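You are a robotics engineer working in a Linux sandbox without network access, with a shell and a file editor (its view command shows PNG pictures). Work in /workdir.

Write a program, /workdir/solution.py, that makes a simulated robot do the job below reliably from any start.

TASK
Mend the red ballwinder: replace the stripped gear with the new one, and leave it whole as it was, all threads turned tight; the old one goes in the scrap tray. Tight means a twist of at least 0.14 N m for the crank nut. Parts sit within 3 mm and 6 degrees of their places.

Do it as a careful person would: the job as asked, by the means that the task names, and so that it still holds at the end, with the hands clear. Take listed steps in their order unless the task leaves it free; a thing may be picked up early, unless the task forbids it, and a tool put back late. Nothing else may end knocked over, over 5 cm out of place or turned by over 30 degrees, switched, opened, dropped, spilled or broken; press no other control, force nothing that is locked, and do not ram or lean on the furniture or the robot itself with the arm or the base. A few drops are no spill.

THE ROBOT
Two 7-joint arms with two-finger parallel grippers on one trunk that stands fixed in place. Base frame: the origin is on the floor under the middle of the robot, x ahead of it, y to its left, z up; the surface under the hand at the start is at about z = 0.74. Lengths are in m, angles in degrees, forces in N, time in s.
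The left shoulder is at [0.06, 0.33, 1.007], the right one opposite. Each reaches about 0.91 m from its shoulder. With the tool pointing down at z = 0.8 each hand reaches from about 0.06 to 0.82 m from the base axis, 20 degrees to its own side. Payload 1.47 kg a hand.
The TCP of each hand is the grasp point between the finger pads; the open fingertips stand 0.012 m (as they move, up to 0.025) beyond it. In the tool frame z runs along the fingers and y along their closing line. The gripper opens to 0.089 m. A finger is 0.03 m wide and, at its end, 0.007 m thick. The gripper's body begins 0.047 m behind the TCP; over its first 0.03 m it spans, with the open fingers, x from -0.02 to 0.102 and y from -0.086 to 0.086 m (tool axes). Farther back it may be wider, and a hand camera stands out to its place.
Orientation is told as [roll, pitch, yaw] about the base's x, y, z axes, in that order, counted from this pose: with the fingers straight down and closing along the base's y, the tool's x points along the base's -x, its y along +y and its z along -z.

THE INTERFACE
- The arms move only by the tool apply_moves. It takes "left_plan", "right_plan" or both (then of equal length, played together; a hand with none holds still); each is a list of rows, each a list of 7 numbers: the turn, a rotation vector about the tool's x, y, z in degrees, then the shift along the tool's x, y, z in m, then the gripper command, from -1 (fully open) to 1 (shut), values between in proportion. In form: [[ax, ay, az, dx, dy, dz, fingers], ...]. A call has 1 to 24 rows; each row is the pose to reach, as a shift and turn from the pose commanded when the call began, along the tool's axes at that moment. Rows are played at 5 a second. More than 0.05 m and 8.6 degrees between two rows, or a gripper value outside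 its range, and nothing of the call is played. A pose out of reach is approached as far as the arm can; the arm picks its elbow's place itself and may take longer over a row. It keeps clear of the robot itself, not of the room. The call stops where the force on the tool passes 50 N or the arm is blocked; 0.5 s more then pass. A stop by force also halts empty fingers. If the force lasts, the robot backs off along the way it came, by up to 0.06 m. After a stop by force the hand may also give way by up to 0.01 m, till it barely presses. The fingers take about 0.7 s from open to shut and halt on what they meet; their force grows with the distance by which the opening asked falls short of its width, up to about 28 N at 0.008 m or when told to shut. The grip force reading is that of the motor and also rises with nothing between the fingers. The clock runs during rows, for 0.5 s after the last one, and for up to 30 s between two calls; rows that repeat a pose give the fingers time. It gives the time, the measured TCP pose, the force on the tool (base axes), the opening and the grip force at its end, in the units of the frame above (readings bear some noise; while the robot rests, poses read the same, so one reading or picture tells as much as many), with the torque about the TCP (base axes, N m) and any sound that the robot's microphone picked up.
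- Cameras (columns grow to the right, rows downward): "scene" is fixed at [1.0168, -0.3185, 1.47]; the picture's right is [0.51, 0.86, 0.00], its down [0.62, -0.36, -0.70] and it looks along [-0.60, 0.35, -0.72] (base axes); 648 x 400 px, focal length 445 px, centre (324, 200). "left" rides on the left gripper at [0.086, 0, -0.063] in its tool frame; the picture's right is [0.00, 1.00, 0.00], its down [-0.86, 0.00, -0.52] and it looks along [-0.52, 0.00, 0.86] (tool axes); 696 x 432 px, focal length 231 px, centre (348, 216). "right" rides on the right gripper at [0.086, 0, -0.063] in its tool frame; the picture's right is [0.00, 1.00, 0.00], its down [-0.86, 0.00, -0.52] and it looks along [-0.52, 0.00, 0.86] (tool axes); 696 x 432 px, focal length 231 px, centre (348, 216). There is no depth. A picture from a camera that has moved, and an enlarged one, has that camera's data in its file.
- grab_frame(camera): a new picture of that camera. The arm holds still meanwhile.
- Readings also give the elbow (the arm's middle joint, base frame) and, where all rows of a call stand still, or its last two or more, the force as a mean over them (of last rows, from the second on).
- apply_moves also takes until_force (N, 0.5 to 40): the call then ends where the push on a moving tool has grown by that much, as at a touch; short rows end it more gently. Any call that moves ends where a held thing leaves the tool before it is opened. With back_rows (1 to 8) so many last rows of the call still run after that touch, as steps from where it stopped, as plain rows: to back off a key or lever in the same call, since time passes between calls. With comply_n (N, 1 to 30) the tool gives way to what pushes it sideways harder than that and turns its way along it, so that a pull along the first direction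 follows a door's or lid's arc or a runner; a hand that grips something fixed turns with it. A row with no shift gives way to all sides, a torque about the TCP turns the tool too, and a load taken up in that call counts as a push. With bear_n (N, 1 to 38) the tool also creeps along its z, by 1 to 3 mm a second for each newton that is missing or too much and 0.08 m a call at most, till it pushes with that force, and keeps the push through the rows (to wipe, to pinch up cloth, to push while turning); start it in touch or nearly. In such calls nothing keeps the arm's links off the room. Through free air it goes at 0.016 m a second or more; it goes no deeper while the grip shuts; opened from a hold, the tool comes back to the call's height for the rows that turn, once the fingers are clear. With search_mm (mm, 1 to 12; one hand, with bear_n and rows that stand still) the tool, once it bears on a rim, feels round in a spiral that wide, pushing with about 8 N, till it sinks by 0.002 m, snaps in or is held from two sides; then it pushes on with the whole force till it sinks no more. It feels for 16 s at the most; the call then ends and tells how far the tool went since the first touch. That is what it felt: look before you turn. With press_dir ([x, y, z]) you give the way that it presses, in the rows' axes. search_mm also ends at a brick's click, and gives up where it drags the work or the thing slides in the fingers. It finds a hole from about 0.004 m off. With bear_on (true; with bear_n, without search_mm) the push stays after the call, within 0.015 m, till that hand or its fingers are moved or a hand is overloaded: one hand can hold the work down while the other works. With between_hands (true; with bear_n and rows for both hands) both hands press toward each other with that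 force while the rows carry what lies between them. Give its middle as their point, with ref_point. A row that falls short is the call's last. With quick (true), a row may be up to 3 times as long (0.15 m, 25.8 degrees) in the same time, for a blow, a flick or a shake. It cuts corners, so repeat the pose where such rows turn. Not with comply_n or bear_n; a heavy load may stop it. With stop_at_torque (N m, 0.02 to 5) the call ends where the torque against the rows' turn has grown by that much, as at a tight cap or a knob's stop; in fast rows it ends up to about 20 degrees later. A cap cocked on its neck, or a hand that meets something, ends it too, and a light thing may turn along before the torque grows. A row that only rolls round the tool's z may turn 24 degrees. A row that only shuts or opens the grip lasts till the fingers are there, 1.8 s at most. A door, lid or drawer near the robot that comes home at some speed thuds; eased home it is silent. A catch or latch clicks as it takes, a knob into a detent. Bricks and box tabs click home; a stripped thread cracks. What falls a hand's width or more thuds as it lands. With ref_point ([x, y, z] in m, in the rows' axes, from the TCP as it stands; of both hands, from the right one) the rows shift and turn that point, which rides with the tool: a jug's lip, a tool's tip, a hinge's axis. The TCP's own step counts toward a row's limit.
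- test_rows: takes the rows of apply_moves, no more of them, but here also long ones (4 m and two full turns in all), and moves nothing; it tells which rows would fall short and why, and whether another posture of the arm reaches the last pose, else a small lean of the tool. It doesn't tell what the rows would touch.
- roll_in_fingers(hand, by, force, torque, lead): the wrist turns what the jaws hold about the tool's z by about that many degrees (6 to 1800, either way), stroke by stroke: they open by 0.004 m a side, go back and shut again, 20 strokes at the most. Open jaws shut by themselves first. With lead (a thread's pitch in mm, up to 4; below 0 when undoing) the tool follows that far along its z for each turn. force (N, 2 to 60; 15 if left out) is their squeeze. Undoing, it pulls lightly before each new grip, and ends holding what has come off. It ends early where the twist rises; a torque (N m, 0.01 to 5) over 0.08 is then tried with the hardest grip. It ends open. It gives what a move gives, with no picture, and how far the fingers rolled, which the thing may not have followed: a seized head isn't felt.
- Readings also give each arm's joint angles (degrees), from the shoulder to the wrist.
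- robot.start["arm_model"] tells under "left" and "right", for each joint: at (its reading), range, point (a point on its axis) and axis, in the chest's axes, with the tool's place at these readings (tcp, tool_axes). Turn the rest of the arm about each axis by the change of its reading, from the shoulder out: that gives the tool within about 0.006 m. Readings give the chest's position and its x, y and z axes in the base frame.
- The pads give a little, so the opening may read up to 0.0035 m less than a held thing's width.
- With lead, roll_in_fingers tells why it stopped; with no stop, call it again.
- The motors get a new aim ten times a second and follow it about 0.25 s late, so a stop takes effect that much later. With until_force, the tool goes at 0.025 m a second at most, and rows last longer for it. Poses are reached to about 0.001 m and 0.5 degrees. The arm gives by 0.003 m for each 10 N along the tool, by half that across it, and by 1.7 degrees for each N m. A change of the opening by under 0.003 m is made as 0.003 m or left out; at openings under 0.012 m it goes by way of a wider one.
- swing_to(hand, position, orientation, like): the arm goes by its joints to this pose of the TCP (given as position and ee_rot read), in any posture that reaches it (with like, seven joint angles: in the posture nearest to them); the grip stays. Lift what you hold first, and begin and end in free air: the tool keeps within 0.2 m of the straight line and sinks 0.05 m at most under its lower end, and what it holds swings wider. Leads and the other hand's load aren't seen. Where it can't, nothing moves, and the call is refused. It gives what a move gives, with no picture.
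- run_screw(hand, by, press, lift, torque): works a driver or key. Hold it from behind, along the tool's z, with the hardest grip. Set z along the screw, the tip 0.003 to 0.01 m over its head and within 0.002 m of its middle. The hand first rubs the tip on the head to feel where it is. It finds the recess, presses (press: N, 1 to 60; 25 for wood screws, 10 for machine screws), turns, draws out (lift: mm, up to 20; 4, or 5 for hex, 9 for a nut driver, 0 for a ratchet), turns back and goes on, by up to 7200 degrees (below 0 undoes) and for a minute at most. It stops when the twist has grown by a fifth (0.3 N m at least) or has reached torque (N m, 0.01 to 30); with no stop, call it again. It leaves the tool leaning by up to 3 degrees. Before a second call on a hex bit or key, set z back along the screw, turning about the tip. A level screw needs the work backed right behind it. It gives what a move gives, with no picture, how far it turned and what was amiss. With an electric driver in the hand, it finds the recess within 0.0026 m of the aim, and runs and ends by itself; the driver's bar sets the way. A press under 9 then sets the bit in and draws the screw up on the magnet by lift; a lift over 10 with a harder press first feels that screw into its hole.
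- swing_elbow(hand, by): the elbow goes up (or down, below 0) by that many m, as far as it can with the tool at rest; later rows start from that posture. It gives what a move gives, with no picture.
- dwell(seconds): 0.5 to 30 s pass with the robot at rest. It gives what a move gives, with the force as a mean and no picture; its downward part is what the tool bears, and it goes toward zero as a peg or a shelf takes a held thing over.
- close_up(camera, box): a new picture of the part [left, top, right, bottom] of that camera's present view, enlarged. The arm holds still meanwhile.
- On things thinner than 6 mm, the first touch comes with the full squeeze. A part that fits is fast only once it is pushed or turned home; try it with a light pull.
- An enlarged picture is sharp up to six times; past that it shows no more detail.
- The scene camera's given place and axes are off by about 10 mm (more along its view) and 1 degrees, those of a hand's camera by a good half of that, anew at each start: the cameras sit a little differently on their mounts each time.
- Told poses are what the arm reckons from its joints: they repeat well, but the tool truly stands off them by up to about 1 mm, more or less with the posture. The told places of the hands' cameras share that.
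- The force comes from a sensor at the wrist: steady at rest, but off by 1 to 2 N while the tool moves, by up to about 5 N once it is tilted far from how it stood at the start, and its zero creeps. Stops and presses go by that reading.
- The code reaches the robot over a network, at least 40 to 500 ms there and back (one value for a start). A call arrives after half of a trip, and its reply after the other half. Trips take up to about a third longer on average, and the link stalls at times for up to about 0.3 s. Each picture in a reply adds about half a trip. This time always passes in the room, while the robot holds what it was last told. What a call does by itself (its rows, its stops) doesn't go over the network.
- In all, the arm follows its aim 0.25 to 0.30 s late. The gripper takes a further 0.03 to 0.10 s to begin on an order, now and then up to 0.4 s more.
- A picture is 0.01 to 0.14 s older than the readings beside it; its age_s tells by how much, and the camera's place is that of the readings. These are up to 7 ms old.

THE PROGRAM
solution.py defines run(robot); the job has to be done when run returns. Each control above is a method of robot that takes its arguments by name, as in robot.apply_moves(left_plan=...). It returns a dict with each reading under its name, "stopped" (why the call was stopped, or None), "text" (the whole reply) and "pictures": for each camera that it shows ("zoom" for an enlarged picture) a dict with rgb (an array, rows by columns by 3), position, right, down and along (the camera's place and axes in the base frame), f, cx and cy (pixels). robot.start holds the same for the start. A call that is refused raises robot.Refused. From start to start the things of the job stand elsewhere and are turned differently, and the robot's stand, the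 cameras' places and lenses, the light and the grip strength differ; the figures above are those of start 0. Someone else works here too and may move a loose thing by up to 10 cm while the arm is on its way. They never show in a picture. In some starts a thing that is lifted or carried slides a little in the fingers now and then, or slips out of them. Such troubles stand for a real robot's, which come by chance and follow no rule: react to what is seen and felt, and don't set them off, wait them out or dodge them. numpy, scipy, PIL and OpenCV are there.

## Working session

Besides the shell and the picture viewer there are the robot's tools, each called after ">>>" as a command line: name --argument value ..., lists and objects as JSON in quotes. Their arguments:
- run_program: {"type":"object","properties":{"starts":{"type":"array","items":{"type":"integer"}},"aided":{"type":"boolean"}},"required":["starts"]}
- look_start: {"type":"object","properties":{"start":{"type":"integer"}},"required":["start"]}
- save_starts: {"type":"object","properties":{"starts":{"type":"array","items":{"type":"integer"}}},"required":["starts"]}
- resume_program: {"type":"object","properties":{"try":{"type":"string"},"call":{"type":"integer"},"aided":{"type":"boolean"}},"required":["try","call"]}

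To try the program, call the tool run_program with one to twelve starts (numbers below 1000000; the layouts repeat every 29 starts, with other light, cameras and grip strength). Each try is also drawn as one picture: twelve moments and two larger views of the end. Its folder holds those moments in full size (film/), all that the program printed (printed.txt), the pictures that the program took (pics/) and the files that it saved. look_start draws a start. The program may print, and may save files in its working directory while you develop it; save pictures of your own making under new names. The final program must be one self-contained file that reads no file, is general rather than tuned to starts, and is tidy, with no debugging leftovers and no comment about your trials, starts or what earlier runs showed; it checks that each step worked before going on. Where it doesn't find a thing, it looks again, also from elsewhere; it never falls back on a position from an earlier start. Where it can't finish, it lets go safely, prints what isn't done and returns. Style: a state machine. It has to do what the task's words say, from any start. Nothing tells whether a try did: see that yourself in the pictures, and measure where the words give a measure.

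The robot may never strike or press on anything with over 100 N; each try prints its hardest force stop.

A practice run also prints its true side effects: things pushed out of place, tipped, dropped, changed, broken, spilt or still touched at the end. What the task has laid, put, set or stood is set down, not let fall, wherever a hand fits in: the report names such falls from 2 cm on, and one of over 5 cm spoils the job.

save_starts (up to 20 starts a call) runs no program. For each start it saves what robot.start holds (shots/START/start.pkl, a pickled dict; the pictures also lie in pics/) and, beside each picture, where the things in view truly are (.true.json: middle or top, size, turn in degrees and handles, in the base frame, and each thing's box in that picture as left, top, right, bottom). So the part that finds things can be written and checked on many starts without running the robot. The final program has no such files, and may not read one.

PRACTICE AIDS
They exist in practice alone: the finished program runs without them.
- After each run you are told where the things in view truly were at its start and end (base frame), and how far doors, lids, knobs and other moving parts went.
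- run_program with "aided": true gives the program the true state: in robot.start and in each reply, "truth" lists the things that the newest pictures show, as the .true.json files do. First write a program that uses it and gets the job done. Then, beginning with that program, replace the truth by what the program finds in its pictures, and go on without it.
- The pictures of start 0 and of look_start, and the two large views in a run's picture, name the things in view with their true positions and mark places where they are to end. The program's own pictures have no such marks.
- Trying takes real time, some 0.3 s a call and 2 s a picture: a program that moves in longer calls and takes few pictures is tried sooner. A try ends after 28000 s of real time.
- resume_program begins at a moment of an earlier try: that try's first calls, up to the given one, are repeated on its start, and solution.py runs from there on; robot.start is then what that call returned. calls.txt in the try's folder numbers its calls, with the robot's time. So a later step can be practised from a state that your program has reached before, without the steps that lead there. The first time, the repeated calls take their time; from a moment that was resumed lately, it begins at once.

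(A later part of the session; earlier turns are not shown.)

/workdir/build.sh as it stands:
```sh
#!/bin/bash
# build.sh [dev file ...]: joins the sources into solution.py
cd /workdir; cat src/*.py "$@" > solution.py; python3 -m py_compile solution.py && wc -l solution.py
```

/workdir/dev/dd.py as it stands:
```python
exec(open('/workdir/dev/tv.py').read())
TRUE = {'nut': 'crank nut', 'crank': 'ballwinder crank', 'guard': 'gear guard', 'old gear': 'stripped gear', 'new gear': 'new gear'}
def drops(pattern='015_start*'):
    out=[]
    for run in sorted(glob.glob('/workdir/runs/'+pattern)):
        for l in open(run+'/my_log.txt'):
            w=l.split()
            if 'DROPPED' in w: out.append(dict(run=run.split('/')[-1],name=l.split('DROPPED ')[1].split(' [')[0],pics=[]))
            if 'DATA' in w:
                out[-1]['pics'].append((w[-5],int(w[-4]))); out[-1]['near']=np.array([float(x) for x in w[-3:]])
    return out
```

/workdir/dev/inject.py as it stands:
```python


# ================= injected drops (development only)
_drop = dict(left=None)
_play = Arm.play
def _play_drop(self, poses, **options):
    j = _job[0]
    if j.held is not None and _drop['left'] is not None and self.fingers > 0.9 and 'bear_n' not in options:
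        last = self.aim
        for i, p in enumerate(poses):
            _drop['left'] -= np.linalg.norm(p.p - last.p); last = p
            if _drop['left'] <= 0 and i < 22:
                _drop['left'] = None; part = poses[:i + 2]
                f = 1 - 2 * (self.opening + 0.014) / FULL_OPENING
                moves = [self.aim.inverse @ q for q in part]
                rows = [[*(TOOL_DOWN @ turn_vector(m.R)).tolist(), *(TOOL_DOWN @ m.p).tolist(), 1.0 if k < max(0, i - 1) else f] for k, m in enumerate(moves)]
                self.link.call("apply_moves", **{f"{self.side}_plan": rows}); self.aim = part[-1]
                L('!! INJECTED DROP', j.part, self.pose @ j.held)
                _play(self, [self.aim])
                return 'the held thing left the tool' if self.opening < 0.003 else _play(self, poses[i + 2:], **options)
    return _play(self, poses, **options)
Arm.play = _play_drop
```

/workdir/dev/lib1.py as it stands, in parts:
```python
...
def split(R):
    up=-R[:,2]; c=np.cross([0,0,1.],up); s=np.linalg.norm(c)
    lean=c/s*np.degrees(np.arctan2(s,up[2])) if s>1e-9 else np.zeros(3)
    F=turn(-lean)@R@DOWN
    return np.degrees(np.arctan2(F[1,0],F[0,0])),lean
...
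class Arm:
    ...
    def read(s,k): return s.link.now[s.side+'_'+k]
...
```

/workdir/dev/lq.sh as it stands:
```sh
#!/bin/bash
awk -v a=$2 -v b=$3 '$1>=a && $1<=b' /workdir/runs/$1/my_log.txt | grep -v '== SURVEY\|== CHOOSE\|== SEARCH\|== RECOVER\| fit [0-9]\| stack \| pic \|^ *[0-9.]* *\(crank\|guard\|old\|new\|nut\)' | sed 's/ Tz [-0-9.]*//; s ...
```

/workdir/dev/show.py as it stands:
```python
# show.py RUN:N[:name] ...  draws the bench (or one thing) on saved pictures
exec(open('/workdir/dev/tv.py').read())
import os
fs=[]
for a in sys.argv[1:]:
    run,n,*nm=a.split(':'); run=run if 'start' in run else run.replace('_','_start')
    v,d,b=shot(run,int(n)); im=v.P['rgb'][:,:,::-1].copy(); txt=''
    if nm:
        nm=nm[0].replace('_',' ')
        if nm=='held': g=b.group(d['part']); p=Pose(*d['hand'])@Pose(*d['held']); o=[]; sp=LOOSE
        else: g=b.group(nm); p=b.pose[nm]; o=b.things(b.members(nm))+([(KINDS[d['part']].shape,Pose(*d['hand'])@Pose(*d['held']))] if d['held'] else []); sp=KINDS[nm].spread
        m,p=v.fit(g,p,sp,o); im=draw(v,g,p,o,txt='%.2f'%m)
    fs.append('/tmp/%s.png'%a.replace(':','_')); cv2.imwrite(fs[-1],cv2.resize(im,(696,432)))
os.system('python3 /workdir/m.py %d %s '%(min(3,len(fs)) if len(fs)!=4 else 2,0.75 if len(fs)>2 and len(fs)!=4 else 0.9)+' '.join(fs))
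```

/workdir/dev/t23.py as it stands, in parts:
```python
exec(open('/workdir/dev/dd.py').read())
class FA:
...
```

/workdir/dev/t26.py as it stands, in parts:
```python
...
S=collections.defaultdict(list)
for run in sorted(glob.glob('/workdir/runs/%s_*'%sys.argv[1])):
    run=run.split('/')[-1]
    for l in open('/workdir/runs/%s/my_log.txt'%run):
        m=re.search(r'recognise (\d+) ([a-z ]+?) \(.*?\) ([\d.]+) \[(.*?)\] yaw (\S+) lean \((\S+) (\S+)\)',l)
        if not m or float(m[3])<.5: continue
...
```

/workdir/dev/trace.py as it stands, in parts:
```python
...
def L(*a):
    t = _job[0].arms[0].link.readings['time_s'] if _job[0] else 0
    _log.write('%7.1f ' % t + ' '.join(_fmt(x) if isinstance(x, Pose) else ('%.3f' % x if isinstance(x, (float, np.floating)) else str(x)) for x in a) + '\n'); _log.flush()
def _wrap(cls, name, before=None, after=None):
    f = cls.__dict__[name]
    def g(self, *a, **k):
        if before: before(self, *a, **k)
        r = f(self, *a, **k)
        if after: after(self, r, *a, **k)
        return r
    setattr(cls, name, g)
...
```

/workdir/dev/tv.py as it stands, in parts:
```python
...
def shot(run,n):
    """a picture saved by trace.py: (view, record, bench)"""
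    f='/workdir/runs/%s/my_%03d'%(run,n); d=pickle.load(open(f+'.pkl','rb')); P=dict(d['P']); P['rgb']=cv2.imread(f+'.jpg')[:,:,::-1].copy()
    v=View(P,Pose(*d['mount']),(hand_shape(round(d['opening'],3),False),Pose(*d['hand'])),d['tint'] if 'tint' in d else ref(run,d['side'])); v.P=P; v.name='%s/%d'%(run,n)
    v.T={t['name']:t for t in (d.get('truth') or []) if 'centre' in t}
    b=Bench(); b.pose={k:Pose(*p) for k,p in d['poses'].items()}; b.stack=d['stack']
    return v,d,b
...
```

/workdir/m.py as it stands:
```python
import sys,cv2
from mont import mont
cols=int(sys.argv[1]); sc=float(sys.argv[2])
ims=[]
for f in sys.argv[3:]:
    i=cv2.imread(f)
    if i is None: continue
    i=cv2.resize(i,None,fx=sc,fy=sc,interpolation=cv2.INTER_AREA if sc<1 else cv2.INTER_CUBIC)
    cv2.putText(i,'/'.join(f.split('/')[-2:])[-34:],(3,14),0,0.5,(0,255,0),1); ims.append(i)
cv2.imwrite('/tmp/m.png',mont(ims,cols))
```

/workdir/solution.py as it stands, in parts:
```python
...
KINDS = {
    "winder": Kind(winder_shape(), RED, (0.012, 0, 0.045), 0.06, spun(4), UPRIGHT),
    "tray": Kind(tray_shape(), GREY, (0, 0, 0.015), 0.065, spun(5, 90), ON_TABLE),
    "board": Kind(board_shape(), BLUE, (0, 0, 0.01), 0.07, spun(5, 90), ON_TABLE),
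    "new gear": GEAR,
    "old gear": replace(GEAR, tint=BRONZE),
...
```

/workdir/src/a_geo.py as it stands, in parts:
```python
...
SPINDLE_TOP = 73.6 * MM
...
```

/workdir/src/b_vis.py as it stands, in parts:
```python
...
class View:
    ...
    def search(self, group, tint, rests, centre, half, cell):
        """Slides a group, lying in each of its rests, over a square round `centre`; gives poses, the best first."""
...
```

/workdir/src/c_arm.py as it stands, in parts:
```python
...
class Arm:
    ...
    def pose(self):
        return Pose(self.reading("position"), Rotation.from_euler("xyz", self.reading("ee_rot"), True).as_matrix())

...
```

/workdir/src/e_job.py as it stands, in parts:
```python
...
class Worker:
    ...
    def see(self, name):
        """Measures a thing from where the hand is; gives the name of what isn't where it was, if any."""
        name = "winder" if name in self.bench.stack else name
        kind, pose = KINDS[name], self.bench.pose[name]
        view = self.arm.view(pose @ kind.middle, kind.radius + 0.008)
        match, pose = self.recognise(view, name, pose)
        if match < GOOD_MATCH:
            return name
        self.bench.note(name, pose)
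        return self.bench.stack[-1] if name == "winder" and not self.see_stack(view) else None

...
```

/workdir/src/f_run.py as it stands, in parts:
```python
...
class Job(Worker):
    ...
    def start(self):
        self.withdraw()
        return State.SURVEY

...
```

```bash
cd /workdir && cat > dev/e12.py <<'E'

_run0 = run
def run(robot):
    rng = np.random.default_rng(int(robot.start['pictures']['scene']['rgb'].sum() % 100000)); budget = [3]
    def arm_drop(s, *a):
        _drop['left'] = None
        if budget[0] and rng.random() < {'nut': .6, 'crank': .6}.get(s.part, .3):
            budget[0] -= 1; lift = SPINDLE_TOP + 0.008 - KINDS[s.part].seat if s.part in s.bench.stack else 0.05
            _drop['left'] = rng.uniform(lift, lift + 0.13)
    _wrap(Job, 'take', before=arm_drop)
    _wrap(Job, 'start_thread', before=lambda s: _drop.update(left=None))
    _run0(robot)
def print(*a):
    L('!!', *a)
    if str(a[0]).startswith(('Done', 'Not')): builtins.print(*a)
E
./build.sh dev/trace.py dev/inject.py dev/e12.py; timeout 500 python3 dev/t13.py 2>&1 | tail -4
```

```text
1888 solution.py
25 2s 8 Rnut>ta Lcra>ta Lgua>ta Rold>tr Lnew>wi Lgua>wi Lcra>wi Lnut>wi gear tilt 19
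26 1s 8 Rnut>ta Rcra>ta Rgua>ta Rold>tr Lnew>wi Rgua>wi Rcra>wi Rnut>wi gear tilt 0
27 1s 8 Rnut>ta Rcra>ta Lgua>ta Rold>tr Lnew>wi Lgua>wi Rcra>wi Rnut>wi gear tilt 0
28 2s 8 Rnut>ta Rcra>ta Rgua>ta Lold>tr Rnew>wi Rgua>wi Rcra>wi Rnut>wi gear tilt 0
```

>>> run_program --starts '[0,1,2,4,5,6,7,8,9,10,11,12]' --aided true

```text
start 0: the program ran to its end; ended at 892 s after 314 calls; force stops 0; side effects: none; picture: runs/020_start0/film.png
truly, at the start (base frame, m): ballwinder base middle [0.572, -0.045, 0.798], turned 55.0 degrees; new gear middle [0.601, 0.236, 0.765], turned -50.0 degrees; gear guard middle [0.552, -0.074, 0.78], turned 55.0 degrees; ballwinder crank middle [0.562, -0.092, 0.81], turned 55.0 degrees; crank nut middle [0.547, -0.082, 0.81], turned 55.0 degrees; scrap tray top [0.648, -0.279, 0.744], turned 88.0 degrees; scrap tray middle [0.648, -0.279, 0.75], turned 88.0 degrees; small yellow t-shirt middle [0.678, -0.47, 0.751], its own corners (two of the hem, then the upper outer ends) [[0.644, -0.363, 0.754], [0.72, -0.359, 0.748], [0.743, -0.436, 0.749], [0.611, -0.444, 0.751]], the middle of its top edge [0.667, -0.359, 0.75], 27% lying open
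truly, at the end (base frame, m): ballwinder base middle [0.572, -0.045, 0.798], turned 55.0 degrees; gear guard middle [0.551, -0.074, 0.78], turned 55.0 degrees; ballwinder crank middle [0.561, -0.093, 0.81], turned 52.0 degrees; crank nut middle [0.546, -0.082, 0.81], turned -70.0 degrees; stripped gear middle [0.65, -0.277, 0.76], turned 39.0 degrees; scrap tray top [0.648, -0.279, 0.744], turned 88.0 degrees; scrap tray middle [0.648, -0.279, 0.75], turned 88.0 degrees; repair board middle [0.635, 0.203, 0.751], turned 96.0 degrees
Done: the new gear is in, the nut is tight and the old gear is in the tray.

start 1: the program ran to its end; ended at 1184 s after 407 calls; force stops 0; side effects: none; picture: runs/020_start1/film.png
truly, at the start (base frame, m): ballwinder base middle [0.693, 0.15, 0.798], turned 85.0 degrees; new gear middle [0.568, 0.404, 0.763], turned -89.0 degrees; gear guard middle [0.69, 0.115, 0.78], turned 85.0 degrees; ballwinder crank middle [0.708, 0.103, 0.81], turned 85.0 degrees; crank nut middle [0.689, 0.105, 0.81], turned 85.0 degrees; stripped gear middle [0.689, 0.105, 0.779], turned 85.0 degrees; scrap tray top [0.694, -0.121, 0.744], turned 95.0 degrees; repair board middle [0.64, 0.379, 0.751], turned 103.0 degrees
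truly, at the end (base frame, m): ballwinder base middle [0.693, 0.15, 0.798], turned 85.0 degrees; new gear middle [0.688, 0.105, 0.779], turned -95.0 degrees; gear guard middle [0.69, 0.115, 0.78], turned 85.0 degrees; ballwinder crank middle [0.707, 0.103, 0.81], turned 82.0 degrees; crank nut middle [0.688, 0.105, 0.81], turned 60.0 degrees; stripped gear middle [0.682, -0.111, 0.76], turned 83.0 degrees; scrap tray top [0.694, -0.121, 0.744], turned 95.0 degrees; repair board middle [0.64, 0.379, 0.751], turned 103.0 degrees
solution.py:493: RuntimeWarning: invalid value encountered in divide
  return total / len(points)
Done: the new gear is in, the nut is tight and the old gear is in the tray.

start 2: the program ran to its end; ended at 707 s after 229 calls; force stops 0; side effects: none; picture: runs/020_start2/film.png
truly, at the start (base frame, m): ballwinder base middle [0.609, -0.048, 0.798], turned 66.0 degrees; new gear middle [0.638, 0.236, 0.765], turned 111.0 degrees; gear guard middle [0.595, -0.08, 0.78], turned 66.0 degrees; ballwinder crank middle [0.608, -0.097, 0.81], turned 66.0 degrees; crank nut middle [0.591, -0.089, 0.81], turned 66.0 degrees; stripped gear middle [0.591, -0.089, 0.779], turned 66.0 degrees; scrap tray top [0.633, -0.278, 0.744], turned 99.0 degrees; scrap tray middle [0.633, -0.278, 0.75], turned 99.0 degrees
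truly, at the end (base frame, m): ballwinder base middle [0.609, -0.048, 0.798], turned 66.0 degrees; new gear middle [0.59, -0.089, 0.779], turned 66.0 degrees; gear guard middle [0.497, -0.096, 0.744], turned 60.0 degrees; ballwinder crank middle [0.464, 0.018, 0.764], turned 66.0 degrees; crank nut middle [0.432, -0.06, 0.747], turned -122.0 degrees; stripped gear middle [0.634, -0.278, 0.76], turned 47.0 degrees; scrap tray top [0.633, -0.278, 0.744], turned 99.0 degrees; scrap tray middle [0.633, -0.278, 0.75], turned 99.0 degrees; small yellow t-shirt middle [0.635, -0.472, 0.751], its own corners (two of the hem, then the upper outer ends) [[0.612, -0.363, 0.754], [0.688, -0.366, 0.748], [0.703, -0.445, 0.749], [0.572, -0.441, 0.751]], the middle of its top edge [0.635, -0.362, 0.75], 27% lying open; repair board middle [0.632, 0.202, 0.751], turned 87.0 degrees
Not done: the guard isn't fitted; the crank isn't fitted; the nut isn't fitted; the nut isn't tight

start 4: the program ran to its end; ended at 1025 s after 372 calls; force stops 0; side effects: none; picture: runs/020_start4/film.png
truly, at the start (base frame, m): ballwinder base middle [0.695, 0.025, 0.798], turned 59.0 degrees; new gear middle [0.662, 0.261, 0.765], turned -125.0 degrees; gear guard middle [0.676, -0.005, 0.78], turned 59.0 degrees; ballwinder crank middle [0.687, -0.023, 0.81], turned 59.0 degrees; crank nut middle [0.671, -0.013, 0.81], turned 59.0 degrees; stripped gear middle [0.671, -0.013, 0.779], turned 59.0 degrees; scrap tray top [0.67, -0.185, 0.744], turned 88.0 degrees; repair board middle [0.637, 0.23, 0.751], turned 94.0 degrees
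truly, at the end (base frame, m): ballwinder base middle [0.694, 0.025, 0.798], turned 58.0 degrees; new gear middle [0.67, -0.013, 0.779], turned -121.0 degrees; gear guard middle [0.676, -0.005, 0.78], turned 58.0 degrees; ballwinder crank middle [0.686, -0.024, 0.81], turned 56.0 degrees; crank nut middle [0.671, -0.013, 0.81], turned 107.0 degrees; stripped gear middle [0.67, -0.184, 0.76], turned 56.0 degrees; scrap tray top [0.67, -0.185, 0.744], turned 88.0 degrees; repair board middle [0.637, 0.23, 0.751], turned 94.0 degrees
Done: the new gear is in, the nut is tight and the old gear is in the tray.

start 5: the program ran to its end; ended at 370 s after 90 calls; force stops 0; side effects: none; picture: runs/020_start5/film.png
truly, at the start (base frame, m): ballwinder base middle [0.643, 0.015, 0.798], turned 103.0 degrees; new gear middle [0.679, 0.217, 0.765], turned 33.0 degrees; gear guard middle [0.651, -0.019, 0.78], turned 103.0 degrees; ballwinder crank middle [0.672, -0.024, 0.81], turned 103.0 degrees; crank nut middle [0.653, -0.029, 0.81], turned 103.0 degrees; stripped gear middle [0.653, -0.028, 0.779], turned 103.0 degrees; scrap tray top [0.771, -0.252, 0.744], turned 102.0 degrees
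truly, at the end (base frame, m): ballwinder base middle [0.643, 0.015, 0.798], turned 103.0 degrees; new gear middle [0.679, 0.217, 0.765], turned 33.0 degrees; gear guard middle [0.651, -0.019, 0.78], turned 103.0 degrees; ballwinder crank middle [0.672, -0.023, 0.81], turned 104.0 degrees; crank nut middle [0.543, -0.024, 0.747], turned -24.0 degrees; stripped gear middle [0.653, -0.029, 0.779], turned 104.0 degrees; scrap tray top [0.771, -0.252, 0.744], turned 102.0 degrees
Not done: the new gear isn't fitted; the nut isn't fitted; the nut isn't tight; the old gear isn't in the tray

start 6: the program ran to its end; ended at 983 s after 356 calls; force stops 0; side effects: none; picture: runs/020_start6/film.png
truly, at the start (base frame, m): ballwinder base middle [0.701, 0.112, 0.798], turned 113.0 degrees; new gear middle [0.588, 0.429, 0.765], turned -179.0 degrees; gear guard middle [0.715, 0.08, 0.78], turned 113.0 degrees; ballwinder crank middle [0.737, 0.078, 0.81], turned 113.0 degrees; crank nut middle [0.719, 0.071, 0.81], turned 113.0 degrees; stripped gear middle [0.719, 0.071, 0.779], turned 113.0 degrees; scrap tray top [0.682, -0.095, 0.744], turned 82.0 degrees
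truly, at the end (base frame, m): ballwinder base middle [0.701, 0.112, 0.798], turned 113.0 degrees; gear guard middle [0.715, 0.079, 0.78], turned 113.0 degrees; ballwinder crank middle [0.736, 0.078, 0.81], turned 113.0 degrees; crank nut middle [0.719, 0.071, 0.81], turned 177.0 degrees; stripped gear middle [0.673, -0.086, 0.76], turned 115.0 degrees; scrap tray top [0.682, -0.095, 0.744], turned 82.0 degrees; repair board middle [0.615, 0.385, 0.751], turned 108.0 degrees; small yellow t-shirt middle [0.668, -0.305, 0.751], its own corners (two of the hem, then the upper outer ends) [[0.635, -0.197, 0.754], [0.71, -0.194, 0.748], [0.733, -0.271, 0.749], [0.602, -0.279, 0.751]], the middle of its top edge [0.657, -0.194, 0.75], 27% lying open
Done: the new gear is in, the nut is tight and the old gear is in the tray.

start 7: the program ran to its end; ended at 1003 s after 371 calls; force stops 0; side effects: none; picture: runs/020_start7/film.png
truly, at the start (base frame, m): ballwinder base middle [0.577, -0.03, 0.798], turned 61.0 degrees; new gear middle [0.715, 0.259, 0.765], turned 66.0 degrees; gear guard middle [0.56, -0.061, 0.78], turned 61.0 degrees; ballwinder crank middle [0.572, -0.078, 0.81], turned 61.0 degrees; crank nut middle [0.555, -0.069, 0.81], turned 61.0 degrees; stripped gear middle [0.555, -0.069, 0.779], turned 61.0 degrees; scrap tray top [0.693, -0.257, 0.744], turned 70.0 degrees; repair board middle [0.696, 0.208, 0.751], turned 84.0 degrees; scrap tray middle [0.693, -0.257, 0.75], turned 70.0 degrees
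truly, at the end (base frame, m): ballwinder base middle [0.577, -0.03, 0.798], turned 61.0 degrees; new gear middle [0.555, -0.069, 0.779], turned 61.0 degrees; gear guard middle [0.559, -0.061, 0.78], turned 61.0 degrees; ballwinder crank middle [0.571, -0.079, 0.81], turned 59.0 degrees; crank nut middle [0.555, -0.069, 0.81], turned -143.0 degrees; stripped gear middle [0.691, -0.257, 0.76], turned 65.0 degrees; scrap tray top [0.693, -0.257, 0.744], turned 70.0 degrees; small yellow t-shirt middle [0.648, -0.458, 0.751], its own corners (two of the hem, then the upper outer ends) [[0.632, -0.346, 0.754], [0.707, -0.355, 0.748], [0.717, -0.435, 0.749], [0.586, -0.422, 0.751]], the middle of its top edge [0.655, -0.347, 0.75], 27% lying open
Done: the new gear is in, the nut is tight and the old gear is in the tray.

start 8: the program ran to its end; ended at 947 s after 345 calls; force stops 0; side effects: none; picture: runs/020_start8/film.png
truly, at the start (base frame, m): ballwinder base middle [0.659, -0.051, 0.798], turned 122.0 degrees; new gear middle [0.747, 0.204, 0.764], turned 157.0 degrees; gear guard middle [0.678, -0.081, 0.78], turned 122.0 degrees; ballwinder crank middle [0.699, -0.079, 0.81], turned 122.0 degrees; crank nut middle [0.683, -0.089, 0.81], turned 122.0 degrees; stripped gear middle [0.683, -0.089, 0.779], turned 122.0 degrees; scrap tray top [0.756, -0.281, 0.744], turned 95.0 degrees
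truly, at the end (base frame, m): ballwinder base middle [0.659, -0.051, 0.798], turned 122.0 degrees; new gear middle [0.683, -0.09, 0.779], turned 62.0 degrees; gear guard middle [0.678, -0.081, 0.78], turned 122.0 degrees; ballwinder crank middle [0.699, -0.079, 0.81], turned 121.0 degrees; crank nut middle [0.683, -0.089, 0.81], turned 112.0 degrees; stripped gear middle [0.746, -0.28, 0.76], turned 102.0 degrees; scrap tray top [0.756, -0.281, 0.744], turned 95.0 degrees
Done: the new gear is in, the nut is tight and the old gear is in the tray.

start 9: the program ran to its end; ended at 1085 s after 378 calls; force stops 0; side effects: none; picture: runs/020_start9/film.png
truly, at the start (base frame, m): ballwinder base middle [0.622, -0.039, 0.798], turned 71.0 degrees; new gear middle [0.648, 0.124, 0.765], turned 45.0 degrees; gear guard middle [0.611, -0.072, 0.78], turned 71.0 degrees; ballwinder crank middle [0.626, -0.088, 0.81], turned 71.0 degrees; crank nut middle [0.608, -0.081, 0.81], turned 71.0 degrees; scrap tray top [0.673, -0.28, 0.744], turned 113.0 degrees; scrap tray middle [0.673, -0.28, 0.75], turned 113.0 degrees
truly, at the end (base frame, m): ballwinder base middle [0.622, -0.039, 0.798], turned 71.0 degrees; new gear middle [0.607, -0.081, 0.779], turned 10.0 degrees; gear guard middle [0.61, -0.072, 0.78], turned 71.0 degrees; ballwinder crank middle [0.624, -0.088, 0.81], turned 69.0 degrees; crank nut middle [0.607, -0.081, 0.81], turned 159.0 degrees; stripped gear middle [0.672, -0.279, 0.76], turned 37.0 degrees; scrap tray top [0.673, -0.28, 0.744], turned 113.0 degrees; small yellow t-shirt middle [0.632, -0.517, 0.751], its own corners (two of the hem, then the upper outer ends) [[0.613, -0.406, 0.754], [0.688, -0.412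, 0.748], [0.701, -0.492, 0.749], [0.569, -0.482, 0.751]], the middle of its top edge [0.636, -0.406, 0.75], 27% lying open; scrap tray middle [0.673, -0.28, 0.75], turned 113.0 degrees
Done: the new gear is in, the nut is tight and the old gear is in the tray.

start 10: the program ran to its end; ended at 968 s after 385 calls; force stops 0; side effects: none; picture: runs/020_start10/film.png
truly, at the start (base frame, m): ballwinder base middle [0.699, 0.037, 0.798], turned 36.0 degrees; new gear middle [0.777, 0.277, 0.765], turned 82.0 degrees; gear guard middle [0.67, 0.016, 0.78], turned 36.0 degrees; ballwinder crank middle [0.674, -0.005, 0.81], turned 36.0 degrees; crank nut middle [0.662, 0.011, 0.81], turned 36.0 degrees; stripped gear middle [0.662, 0.011, 0.779], turned 36.0 degrees; scrap tray top [0.748, -0.212, 0.744], turned 88.0 degrees
truly, at the end (base frame, m): ballwinder base middle [0.698, 0.037, 0.798], turned 36.0 degrees; new gear middle [0.662, 0.011, 0.779], turned 35.0 degrees; gear guard middle [0.67, 0.017, 0.78], turned 36.0 degrees; ballwinder crank middle [0.672, -0.005, 0.81], turned 33.0 degrees; crank nut middle [0.662, 0.011, 0.81], turned 24.0 degrees; stripped gear middle [0.738, -0.219, 0.76], turned 12.0 degrees; scrap tray top [0.748, -0.212, 0.744], turned 88.0 degrees
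Done: the new gear is in, the nut is tight and the old gear is in the tray.

start 11: the program ran to its end; ended at 1149 s after 394 calls; force stops 0; side effects: none; picture: runs/020_start11/film.png
truly, at the start (base frame, m): ballwinder base middle [0.634, 0.01, 0.798], turned 101.0 degrees; new gear middle [0.636, 0.2, 0.763], turned -147.0 degrees; gear guard middle [0.641, -0.024, 0.78], turned 101.0 degrees; ballwinder crank middle [0.661, -0.03, 0.81], turned 101.0 degrees; crank nut middle [0.643, -0.034, 0.81], turned 101.0 degrees; stripped gear middle [0.643, -0.034, 0.779], turned 101.0 degrees; scrap tray top [0.704, -0.245, 0.744], turned 92.0 degrees; scrap tray middle [0.704, -0.245, 0.75], turned 92.0 degrees; repair board middle [0.701, 0.199, 0.751], turned 89.0 degrees
truly, at the end (base frame, m): ballwinder base middle [0.634, 0.01, 0.798], turned 101.0 degrees; new gear middle [0.642, -0.034, 0.779], turned 161.0 degrees; gear guard middle [0.641, -0.024, 0.78], turned 102.0 degrees; ballwinder crank middle [0.661, -0.031, 0.81], turned 99.0 degrees; crank nut middle [0.643, -0.034, 0.81], turned -18.0 degrees; stripped gear middle [0.703, -0.244, 0.76], turned 82.0 degrees; scrap tray top [0.704, -0.245, 0.744], turned 92.0 degrees
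solution.py:493: RuntimeWarning: invalid value encountered in divide
  return total / len(points)
Done: the new gear is in, the nut is tight and the old gear is in the tray.

start 12: the program ran to its end; ended at 1174 s after 428 calls; force stops 0; side effects: none; picture: runs/020_start12/film.png
truly, at the start (base frame, m): ballwinder base middle [0.652, 0.028, 0.798], turned 110.0 degrees; new gear middle [0.592, 0.279, 0.762], turned -91.0 degrees; gear guard middle [0.665, -0.005, 0.78], turned 110.0 degrees; ballwinder crank middle [0.686, -0.007, 0.81], turned 110.0 degrees; crank nut middle [0.668, -0.014, 0.81], turned 110.0 degrees; stripped gear middle [0.668, -0.014, 0.779], turned 110.0 degrees; scrap tray top [0.705, -0.229, 0.744], turned 113.0 degrees; repair board middle [0.66, 0.251, 0.751], turned 89.0 degrees; scrap tray middle [0.705, -0.229, 0.75], turned 113.0 degrees
truly, at the end (base frame, m): ballwinder base middle [0.652, 0.028, 0.798], turned 110.0 degrees; new gear middle [0.667, -0.014, 0.779], turned 50.0 degrees; gear guard middle [0.665, -0.005, 0.78], turned 110.0 degrees; ballwinder crank middle [0.685, -0.008, 0.81], turned 109.0 degrees; crank nut middle [0.668, -0.014, 0.81], turned 159.0 degrees; stripped gear middle [0.703, -0.229, 0.76], turned 91.0 degrees; scrap tray top [0.705, -0.229, 0.744], turned 113.0 degrees; repair board middle [0.66, 0.251, 0.751], turned 89.0 degrees
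Done: the new gear is in, the nut is tight and the old gear is in the tray.
```

```bash
cd /workdir && cp -r src dev/old/src_020; cat > dev/sb.sh <<'E'
#!/bin/bash
# the setbacks of a try
for d in /workdir/runs/$1_*; do echo -n "${d##*start}: "; grep '!!' $d/my_log.txt | grep -v 'Done:' | sed 's/ *\([0-9]*\)\.. !! /\1 /; s/INJECTED //; s/ \[.*//; s/the [a-z]* hand was stopped: //; s/stopped in row[^:]*: //; s/; the commanded.*//; s/the //g; s/held thing left tool/left/; s/isn.t where it was/gone/' | uniq -f1 -c | sed 's/^ *1 //; s/^ *\([0-9]*\) \([0-9]* \)/\1x \2/' | tr '\n' ';' | cut -c1-${2:-420}; echo; done | grep -v '^$'
E
chmod +x dev/sb.sh; dev/sb.sh 020; for s in 2 5; do grep 'recognise' runs/020_start$s/my_log.txt | tail -1;  done
```

```text
0: 322 DROP nut;323 PUT_DOWN: left;366 DROP crank;367 PUT_DOWN: left;
1: 395 DROP nut;396 PUT_DOWN: left;421 PICK: nut gone;487 DROP nut;489 PUT_DOWN: left;546 PUT_DOWN: nut gone;586 DROP crank;587 PUT_DOWN: left;680 PUT_DOWN: crank gone;
10: 343 DROP nut;344 PUT_DOWN: left;546 DROP guard;547 FIT: left;2x 563 PICK: fingers met something on way to guard;604 FIT: left;700 DROP crank;702 FIT: left;
11: 429 DROP nut;430 PUT_DOWN: left;462 DROP crank;464 PUT_DOWN: left;497 PICK: crank slipped out of fingers;562 PICK: crank is somewhere else at each look;622 PUT_DOWN: crank gone;667 PUT_DOWN: guard slipped out of fingers;817 FIT: left;
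12: 487 DROP crank;489 PUT_DOWN: left;563 DROP crank;565 PUT_DOWN: crank slipped out of fingers;764 PICK: new gear gone;
2: 319 DROP nut;320 PUT_DOWN: left;426 PUT_DOWN: nut gone;664 DROP guard;666 FIT: left;18x 673 PICK: no way to grip guard;673 Not done: guard isn't fitted; crank isn't fitted; nut isn't fitted; nut isn't tight;
4: 392 DROP crank;394 PUT_DOWN: left;482 DROP guard;483 PUT_DOWN: left;521 DROP old gear;522 PUT_DOWN: left;654 PICK: fingers didn't close on guard;689 PICK: guard slipped out of fingers;
5: 319 DROP nut;320 PUT_DOWN: left;20x 326 PICK: no way to grip nut;326 Not done: new gear isn't fitted; nut isn't fitted; nut isn't tight; old gear isn't in tray;
6: 352 DROP crank;353 PUT_DOWN: left;410 PICK: crank gone;579 DROP new gear;581 FIT: left;697 DROP crank;705 FIT: crank slipped out of fingers;760 PICK: nut gone;
7: 314 DROP nut;315 PUT_DOWN: left;374 PUT_DOWN: nut gone;498 DROP old gear;499 PUT_DOWN: left;527 DROP old gear;529 PUT_DOWN: left;
8: 543 DROP guard;545 FIT: left;658 DROP nut;660 FIT: left;
9: 496 DROP old gear;497 PUT_DOWN: left;553 DROP old gear;554 PUT_DOWN: left;719 PICK: fingers didn't close on guard;729 PICK: guard gone;758 DROP guard;760 FIT: left;
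  673.5    recognise 071 guard (False,) 0.866 [492.9 -104.0 738.4] yaw 59.7 lean (-1.4 -3.7)
  326.6    recognise 038 nut (False,) 0.671 [541.3 -25.3 750.9] yaw 26.5 lean (-174.4 -41.3)
```

```bash
cd /workdir && cat > dev/gone.py <<'E'
# lists the picture just before each "isn't where it was" with truth
exec(open('/workdir/dev/dd.py').read())
import re
for run in sorted(glob.glob('/workdir/runs/%s_*'%sys.argv[1])):
    for l in open(run+'/my_log.txt'):
        if ' pic ' in l: n=int(l.split()[2])
        if ' recognise ' in l: rec=l
        m=re.search("!! (\w+): the (.*) isn't where",l)
        if m:
            v,d,b=shot(run.split('/')[-1],n); t=v.T.get(TRUE.get(m[2])); k=KINDS[m[2]]; p=b.pose[m[2]]
            print('%s_%s:%d:%s'%(sys.argv[1],run.split('start')[-1],n,m[2].replace(' ','_')),m[1],'booked',(p@k.middle*1000).round(),'%.0f'%p.tilt,'true',t and (t['centre'],t.get('tilt')),'match',re.search(r'\) ([\d.]+) \[',rec)[1])
E
python3 dev/gone.py 020 2>/dev/null; python3 dev/show.py 020_2:70 020_2:71 020_5:38
```

```text
020_1:49:nut PICK booked [573. 103. 743.] 179 true ([0.619, 0.171, 0.747], 180) match 0.000
020_1:61:nut PUT_DOWN booked [559.  40. 761.] 95 true ([0.535, 0.061, 0.747], 0) match 0.000
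020_1:75:crank PUT_DOWN booked [561. -20. 768.] 35 true ([0.544, -0.021, 0.764], 13) match 0.000
020_11:76:crank PUT_DOWN booked [478.  40. 770.] 22 true ([0.471, 0.038, 0.764], 13) match 0.000
020_12:100:new_gear PICK booked [592. 279. 760.] 15 true ([0.528, 0.349, 0.756], 0) match 0.000
020_2:44:nut PUT_DOWN booked [460. -39. 761.] 95 true ([0.432, -0.06, 0.747], 0) match 0.000
020_6:47:crank PICK booked [670.  29. 774.] 41 true ([0.671, 0.029, 0.78], 37) match 0.000
020_6:95:nut PICK booked [580.  40. 749.] 0 true ([0.649, 0.041, 0.747], 0) match 0.000
020_7:37:nut PUT_DOWN booked [420. -41. 761.] 95 true ([0.393, -0.017, 0.747], 0) match 0.000
020_9:73:guard PICK booked [479.  59. 746.] 0 true ([0.418, 0.109, 0.744], 0) match 0.000
```

View /tmp/m.png

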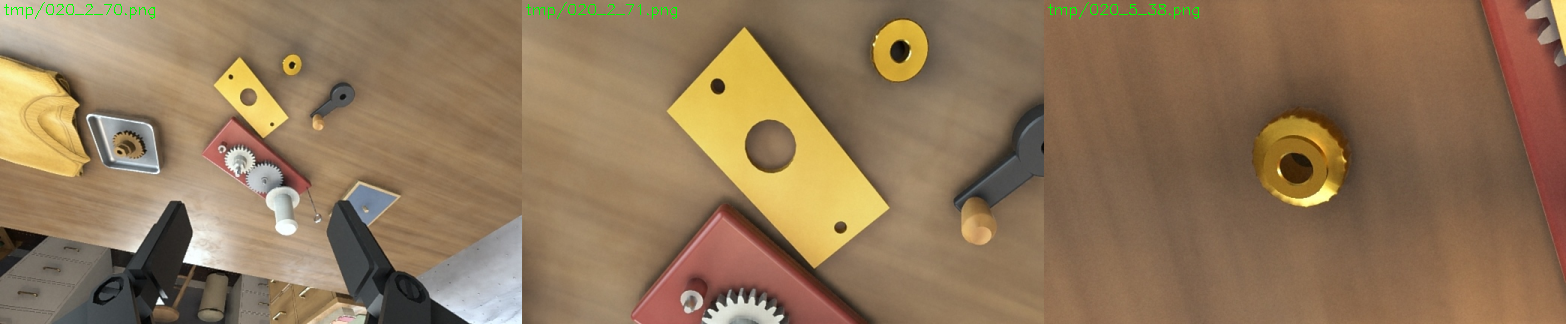

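```bash
cd /workdir && G='recognise\|grip \|!!\|STOP'; dev/lq.sh 020_start10 548 606 140 | grep "$G"; echo; dev/lq.sh 020_start11 464 600 135 | grep "$G" | sed 's/held \[.*w 0/w 0/'; echo; dev/lq.sh 020_start4 645 665 140 | tail -9; echo;  dev/lq.sh 020_start9 708 720 140| tail -5
```

```text
 554.0 recognise 064 guard (False,) 0.897 [486.1 66.9 740.2] yaw 38.7 (0.0 0.2)
 554.0 grip left [493.9 73.1 764.1] yaw 38.7 (0.0 0.2) held [-10.0 0.0 -24.0] yaw 0.0 (0.0 0.0) w 0.054 -> winder left 0
 559.6 recognise 065 guard () 0.921 [486.1 66.9 740.1] yaw 38.7 (-0.1 -0.0)
 559.6 grip left [493.9 73.2 764.0] yaw 38.7 (-0.1 -0.0) held [-10.0 0.0 -24.0] yaw 0.0 (0.0 0.0) w 0.054 -> winder left 0
 563.7 apply l 10 {'uf': 5} [493.5 72.1 766.8] yaw 39.2 (-0.1 0.1) w 65.6 F [-0.8,0.2,1.2] STOP 10
 563.7 !! PICK: the fingers met something on the way to the guard
 566.9 grip left [493.9 73.2 764.0] yaw 38.7 (-0.1 -0.0) held [-10.0 0.0 -24.0] yaw 0.0 (0.0 0.0) w 0.054 -> winder left 0
 572.8 recognise 066 guard () 0.916 [486.2 66.8 740.1] yaw 38.7 (-0.1 -0.0)
 572.8 grip left [494.0 73.1 764.1] yaw 38.7 (-0.1 -0.0) held [-10.0 0.0 -24.0] yaw 0.0 (0.0 0.0) w 0.054 -> winder left 0
 579.4 apply l 11 {'uf': 5} [494.5 73.2 766.6] yaw 38.7 (-0.1 0.0) w 66.0 F [-0.3,0.1,1.7] STOP 11
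 579.4 !! PICK: the fingers met something on the way to the guard
 582.7 grip left [494.0 73.1 764.1] yaw 38.7 (-0.1 -0.0) held [-10.0 0.0 -24.0] yaw 0.0 (0.0 0.0) w 0.054 -> winder left 0
 589.1 recognise 067 guard () 0.919 [486.1 67.0 740.1] yaw 38.7 (-0.1 0.0)
 589.1 grip left [493.9 73.3 764.0] yaw 38.7 (-0.1 0.0) held [-10.0 0.0 -24.0] yaw 0.0 (0.0 0.0) w 0.054 -> winder left 0
 604.4 apply l 9 [492.8 74.1 786.6] yaw 38.7 (0.2 0.3) w 0.0 F [-0.4,0.0,0.7] STOP 1 (left hand): the held thing left the tool
 604.4 !! FIT: the left hand was stopped: STOP 1 (left hand): the held thing left the tool

 464.3 !! PUT_DOWN: the left hand was stopped: the held thing left the tool
 470.9 recognise 064 crank (False,) 0.694 [811.5 48.5 756.3] yaw -81.4 (91.7 1.1)
 470.9 grip left [761.3 9.5 771.5] yaw 89.3 (-16.3 -7.8) w 0.017 -> table left 51
 485.8 recognise 065 crank () 0.744 [811.7 49.0 756.3] yaw -80.7 (91.7 1.8)
 485.8 grip left [764.6 9.7 771.6] yaw 89.7 (-16.2 -8.2) w 0.017 -> table left 51
 497.5 apply l 6 {'uf': 10} [764.9 9.5 792.5] yaw 89.9 (-16.2 -8.1) w 0.0 F [0.6,0.5,0.0] STOP 6 (left hand): the held thing left the t
 497.5 !! PICK: the crank slipped out of the fingers
 505.5 recognise 067 crank (False,) 0.696 [811.7 35.9 756.3] yaw -94.0 (90.2 -16.5)
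 505.5 grip right [754.9 3.6 770.9] yaw 80.2 (12.4 -8.6) w 0.017 -> table left 22
 527.3 recognise 068 crank () 0.734 [812.3 35.9 756.3] yaw -91.9 (90.4 -16.0)
 527.3 grip right [789.2 23.5 770.3] yaw -97.0 (42.1 -14.2) w 0.069 -> table left 19
 539.0 recognise 069 crank () 0.715 [811.9 35.8 756.4] yaw -94.8 (90.3 -16.5)
 539.0 grip right [757.9 0.7 771.2] yaw 80.5 (18.5 -8.9) w 0.017 -> table left 17
 550.7 recognise 070 crank () 0.704 [812.4 35.8 756.3] yaw -91.7 (90.4 -16.1)
 550.7 grip right [789.2 23.5 770.3] yaw -97.0 (42.0 -14.5) w 0.069 -> table left 19
 562.9 recognise 071 crank () 0.734 [811.9 35.6 756.4] yaw -94.7 (90.2 -16.5)
 562.9 grip right [757.9 0.6 771.1] yaw 80.5 (18.4 -9.0) w 0.017 -> table left 17
 562.9 !! PICK: the crank is somewhere else at each look
 568.9 grip right [757.5 -1.3 771.9] yaw -98.2 (42.2 -12.5) w 0.017 -> table left 19
 575.9 recognise 072 crank () 0.695 [812.0 35.5 756.3] yaw -92.8 (90.2 -16.5)
 575.9 grip right [789.0 23.2 770.6] yaw -97.5 (42.0 -14.0) w 0.069 -> table left 19
 582.5 recognise 073 crank () 0.714 [811.7 35.7 756.3] yaw -94.5 (90.2 -16.4)
 582.5 grip right [789.6 25.0 769.4] yaw -98.2 (42.2 -12.5) w 0.069 -> table left 19

 649.6 apply l 1 [566.6 -46.8 775.6] yaw 73.3 (-6.8 -22.2) w 66.0 F [0.3,-0.2,0.1] 
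 650.6 apply l 1 [566.8 -45.0 775.7] yaw 73.3 (-6.9 -22.3) w 66.0 F [0.4,-0.1,0.0] 
 651.6 apply l 1 [566.5 -46.7 774.2] yaw 73.3 (-6.8 -22.2) w 66.0 F [0.4,-0.2,0.1] 
 652.7 apply l 1 [567.4 -45.7 776.5] yaw 73.3 (-6.8 -22.2) w 66.0 F [0.1,-0.1,0.0] 
 654.4 apply l 1 [567.3 -45.7 776.2] yaw 73.2 (-6.9 -22.2) w 0.0 F [0.4,0.0,0.0] 
 654.4 !! PICK: the fingers didn't close on the guard
 657.8 apply l 12 [559.6 -44.0 910.4] yaw 73.2 (-6.9 -22.2) w 0.0 F [0.2,-0.1,0.1] 
 657.8 == PICK guard ['new gear']
 657.8 grip left [566.6 -46.1 775.2] yaw -106.5 (-6.9 -22.5) held [-28.0 -0.0 -26.3] yaw -180.0 (0.0 0.0) w 0.054 -> winder left 0

 713.4 apply l 1 [478.3 58.6 794.4] yaw 71.6 (-0.1 0.3) w 65.9 F [-0.5,-0.5,-0.1] 
 716.4 apply l 11 {'uf': 5} [477.7 59.0 764.3] yaw 71.6 (-0.1 0.3) w 65.9 F [-0.5,-0.2,0.0] 
 717.5 apply l 1 [479.0 58.5 764.5] yaw 71.6 (-0.1 0.3) w 65.9 F [-0.6,-0.2,-0.3] 
 719.2 apply l 1 [478.5 58.8 764.7] yaw 71.6 (-0.2 0.3) w 0.0 F [-0.3,-0.2,0.0] 
 719.2 !! PICK: the fingers didn't close on the guard
```

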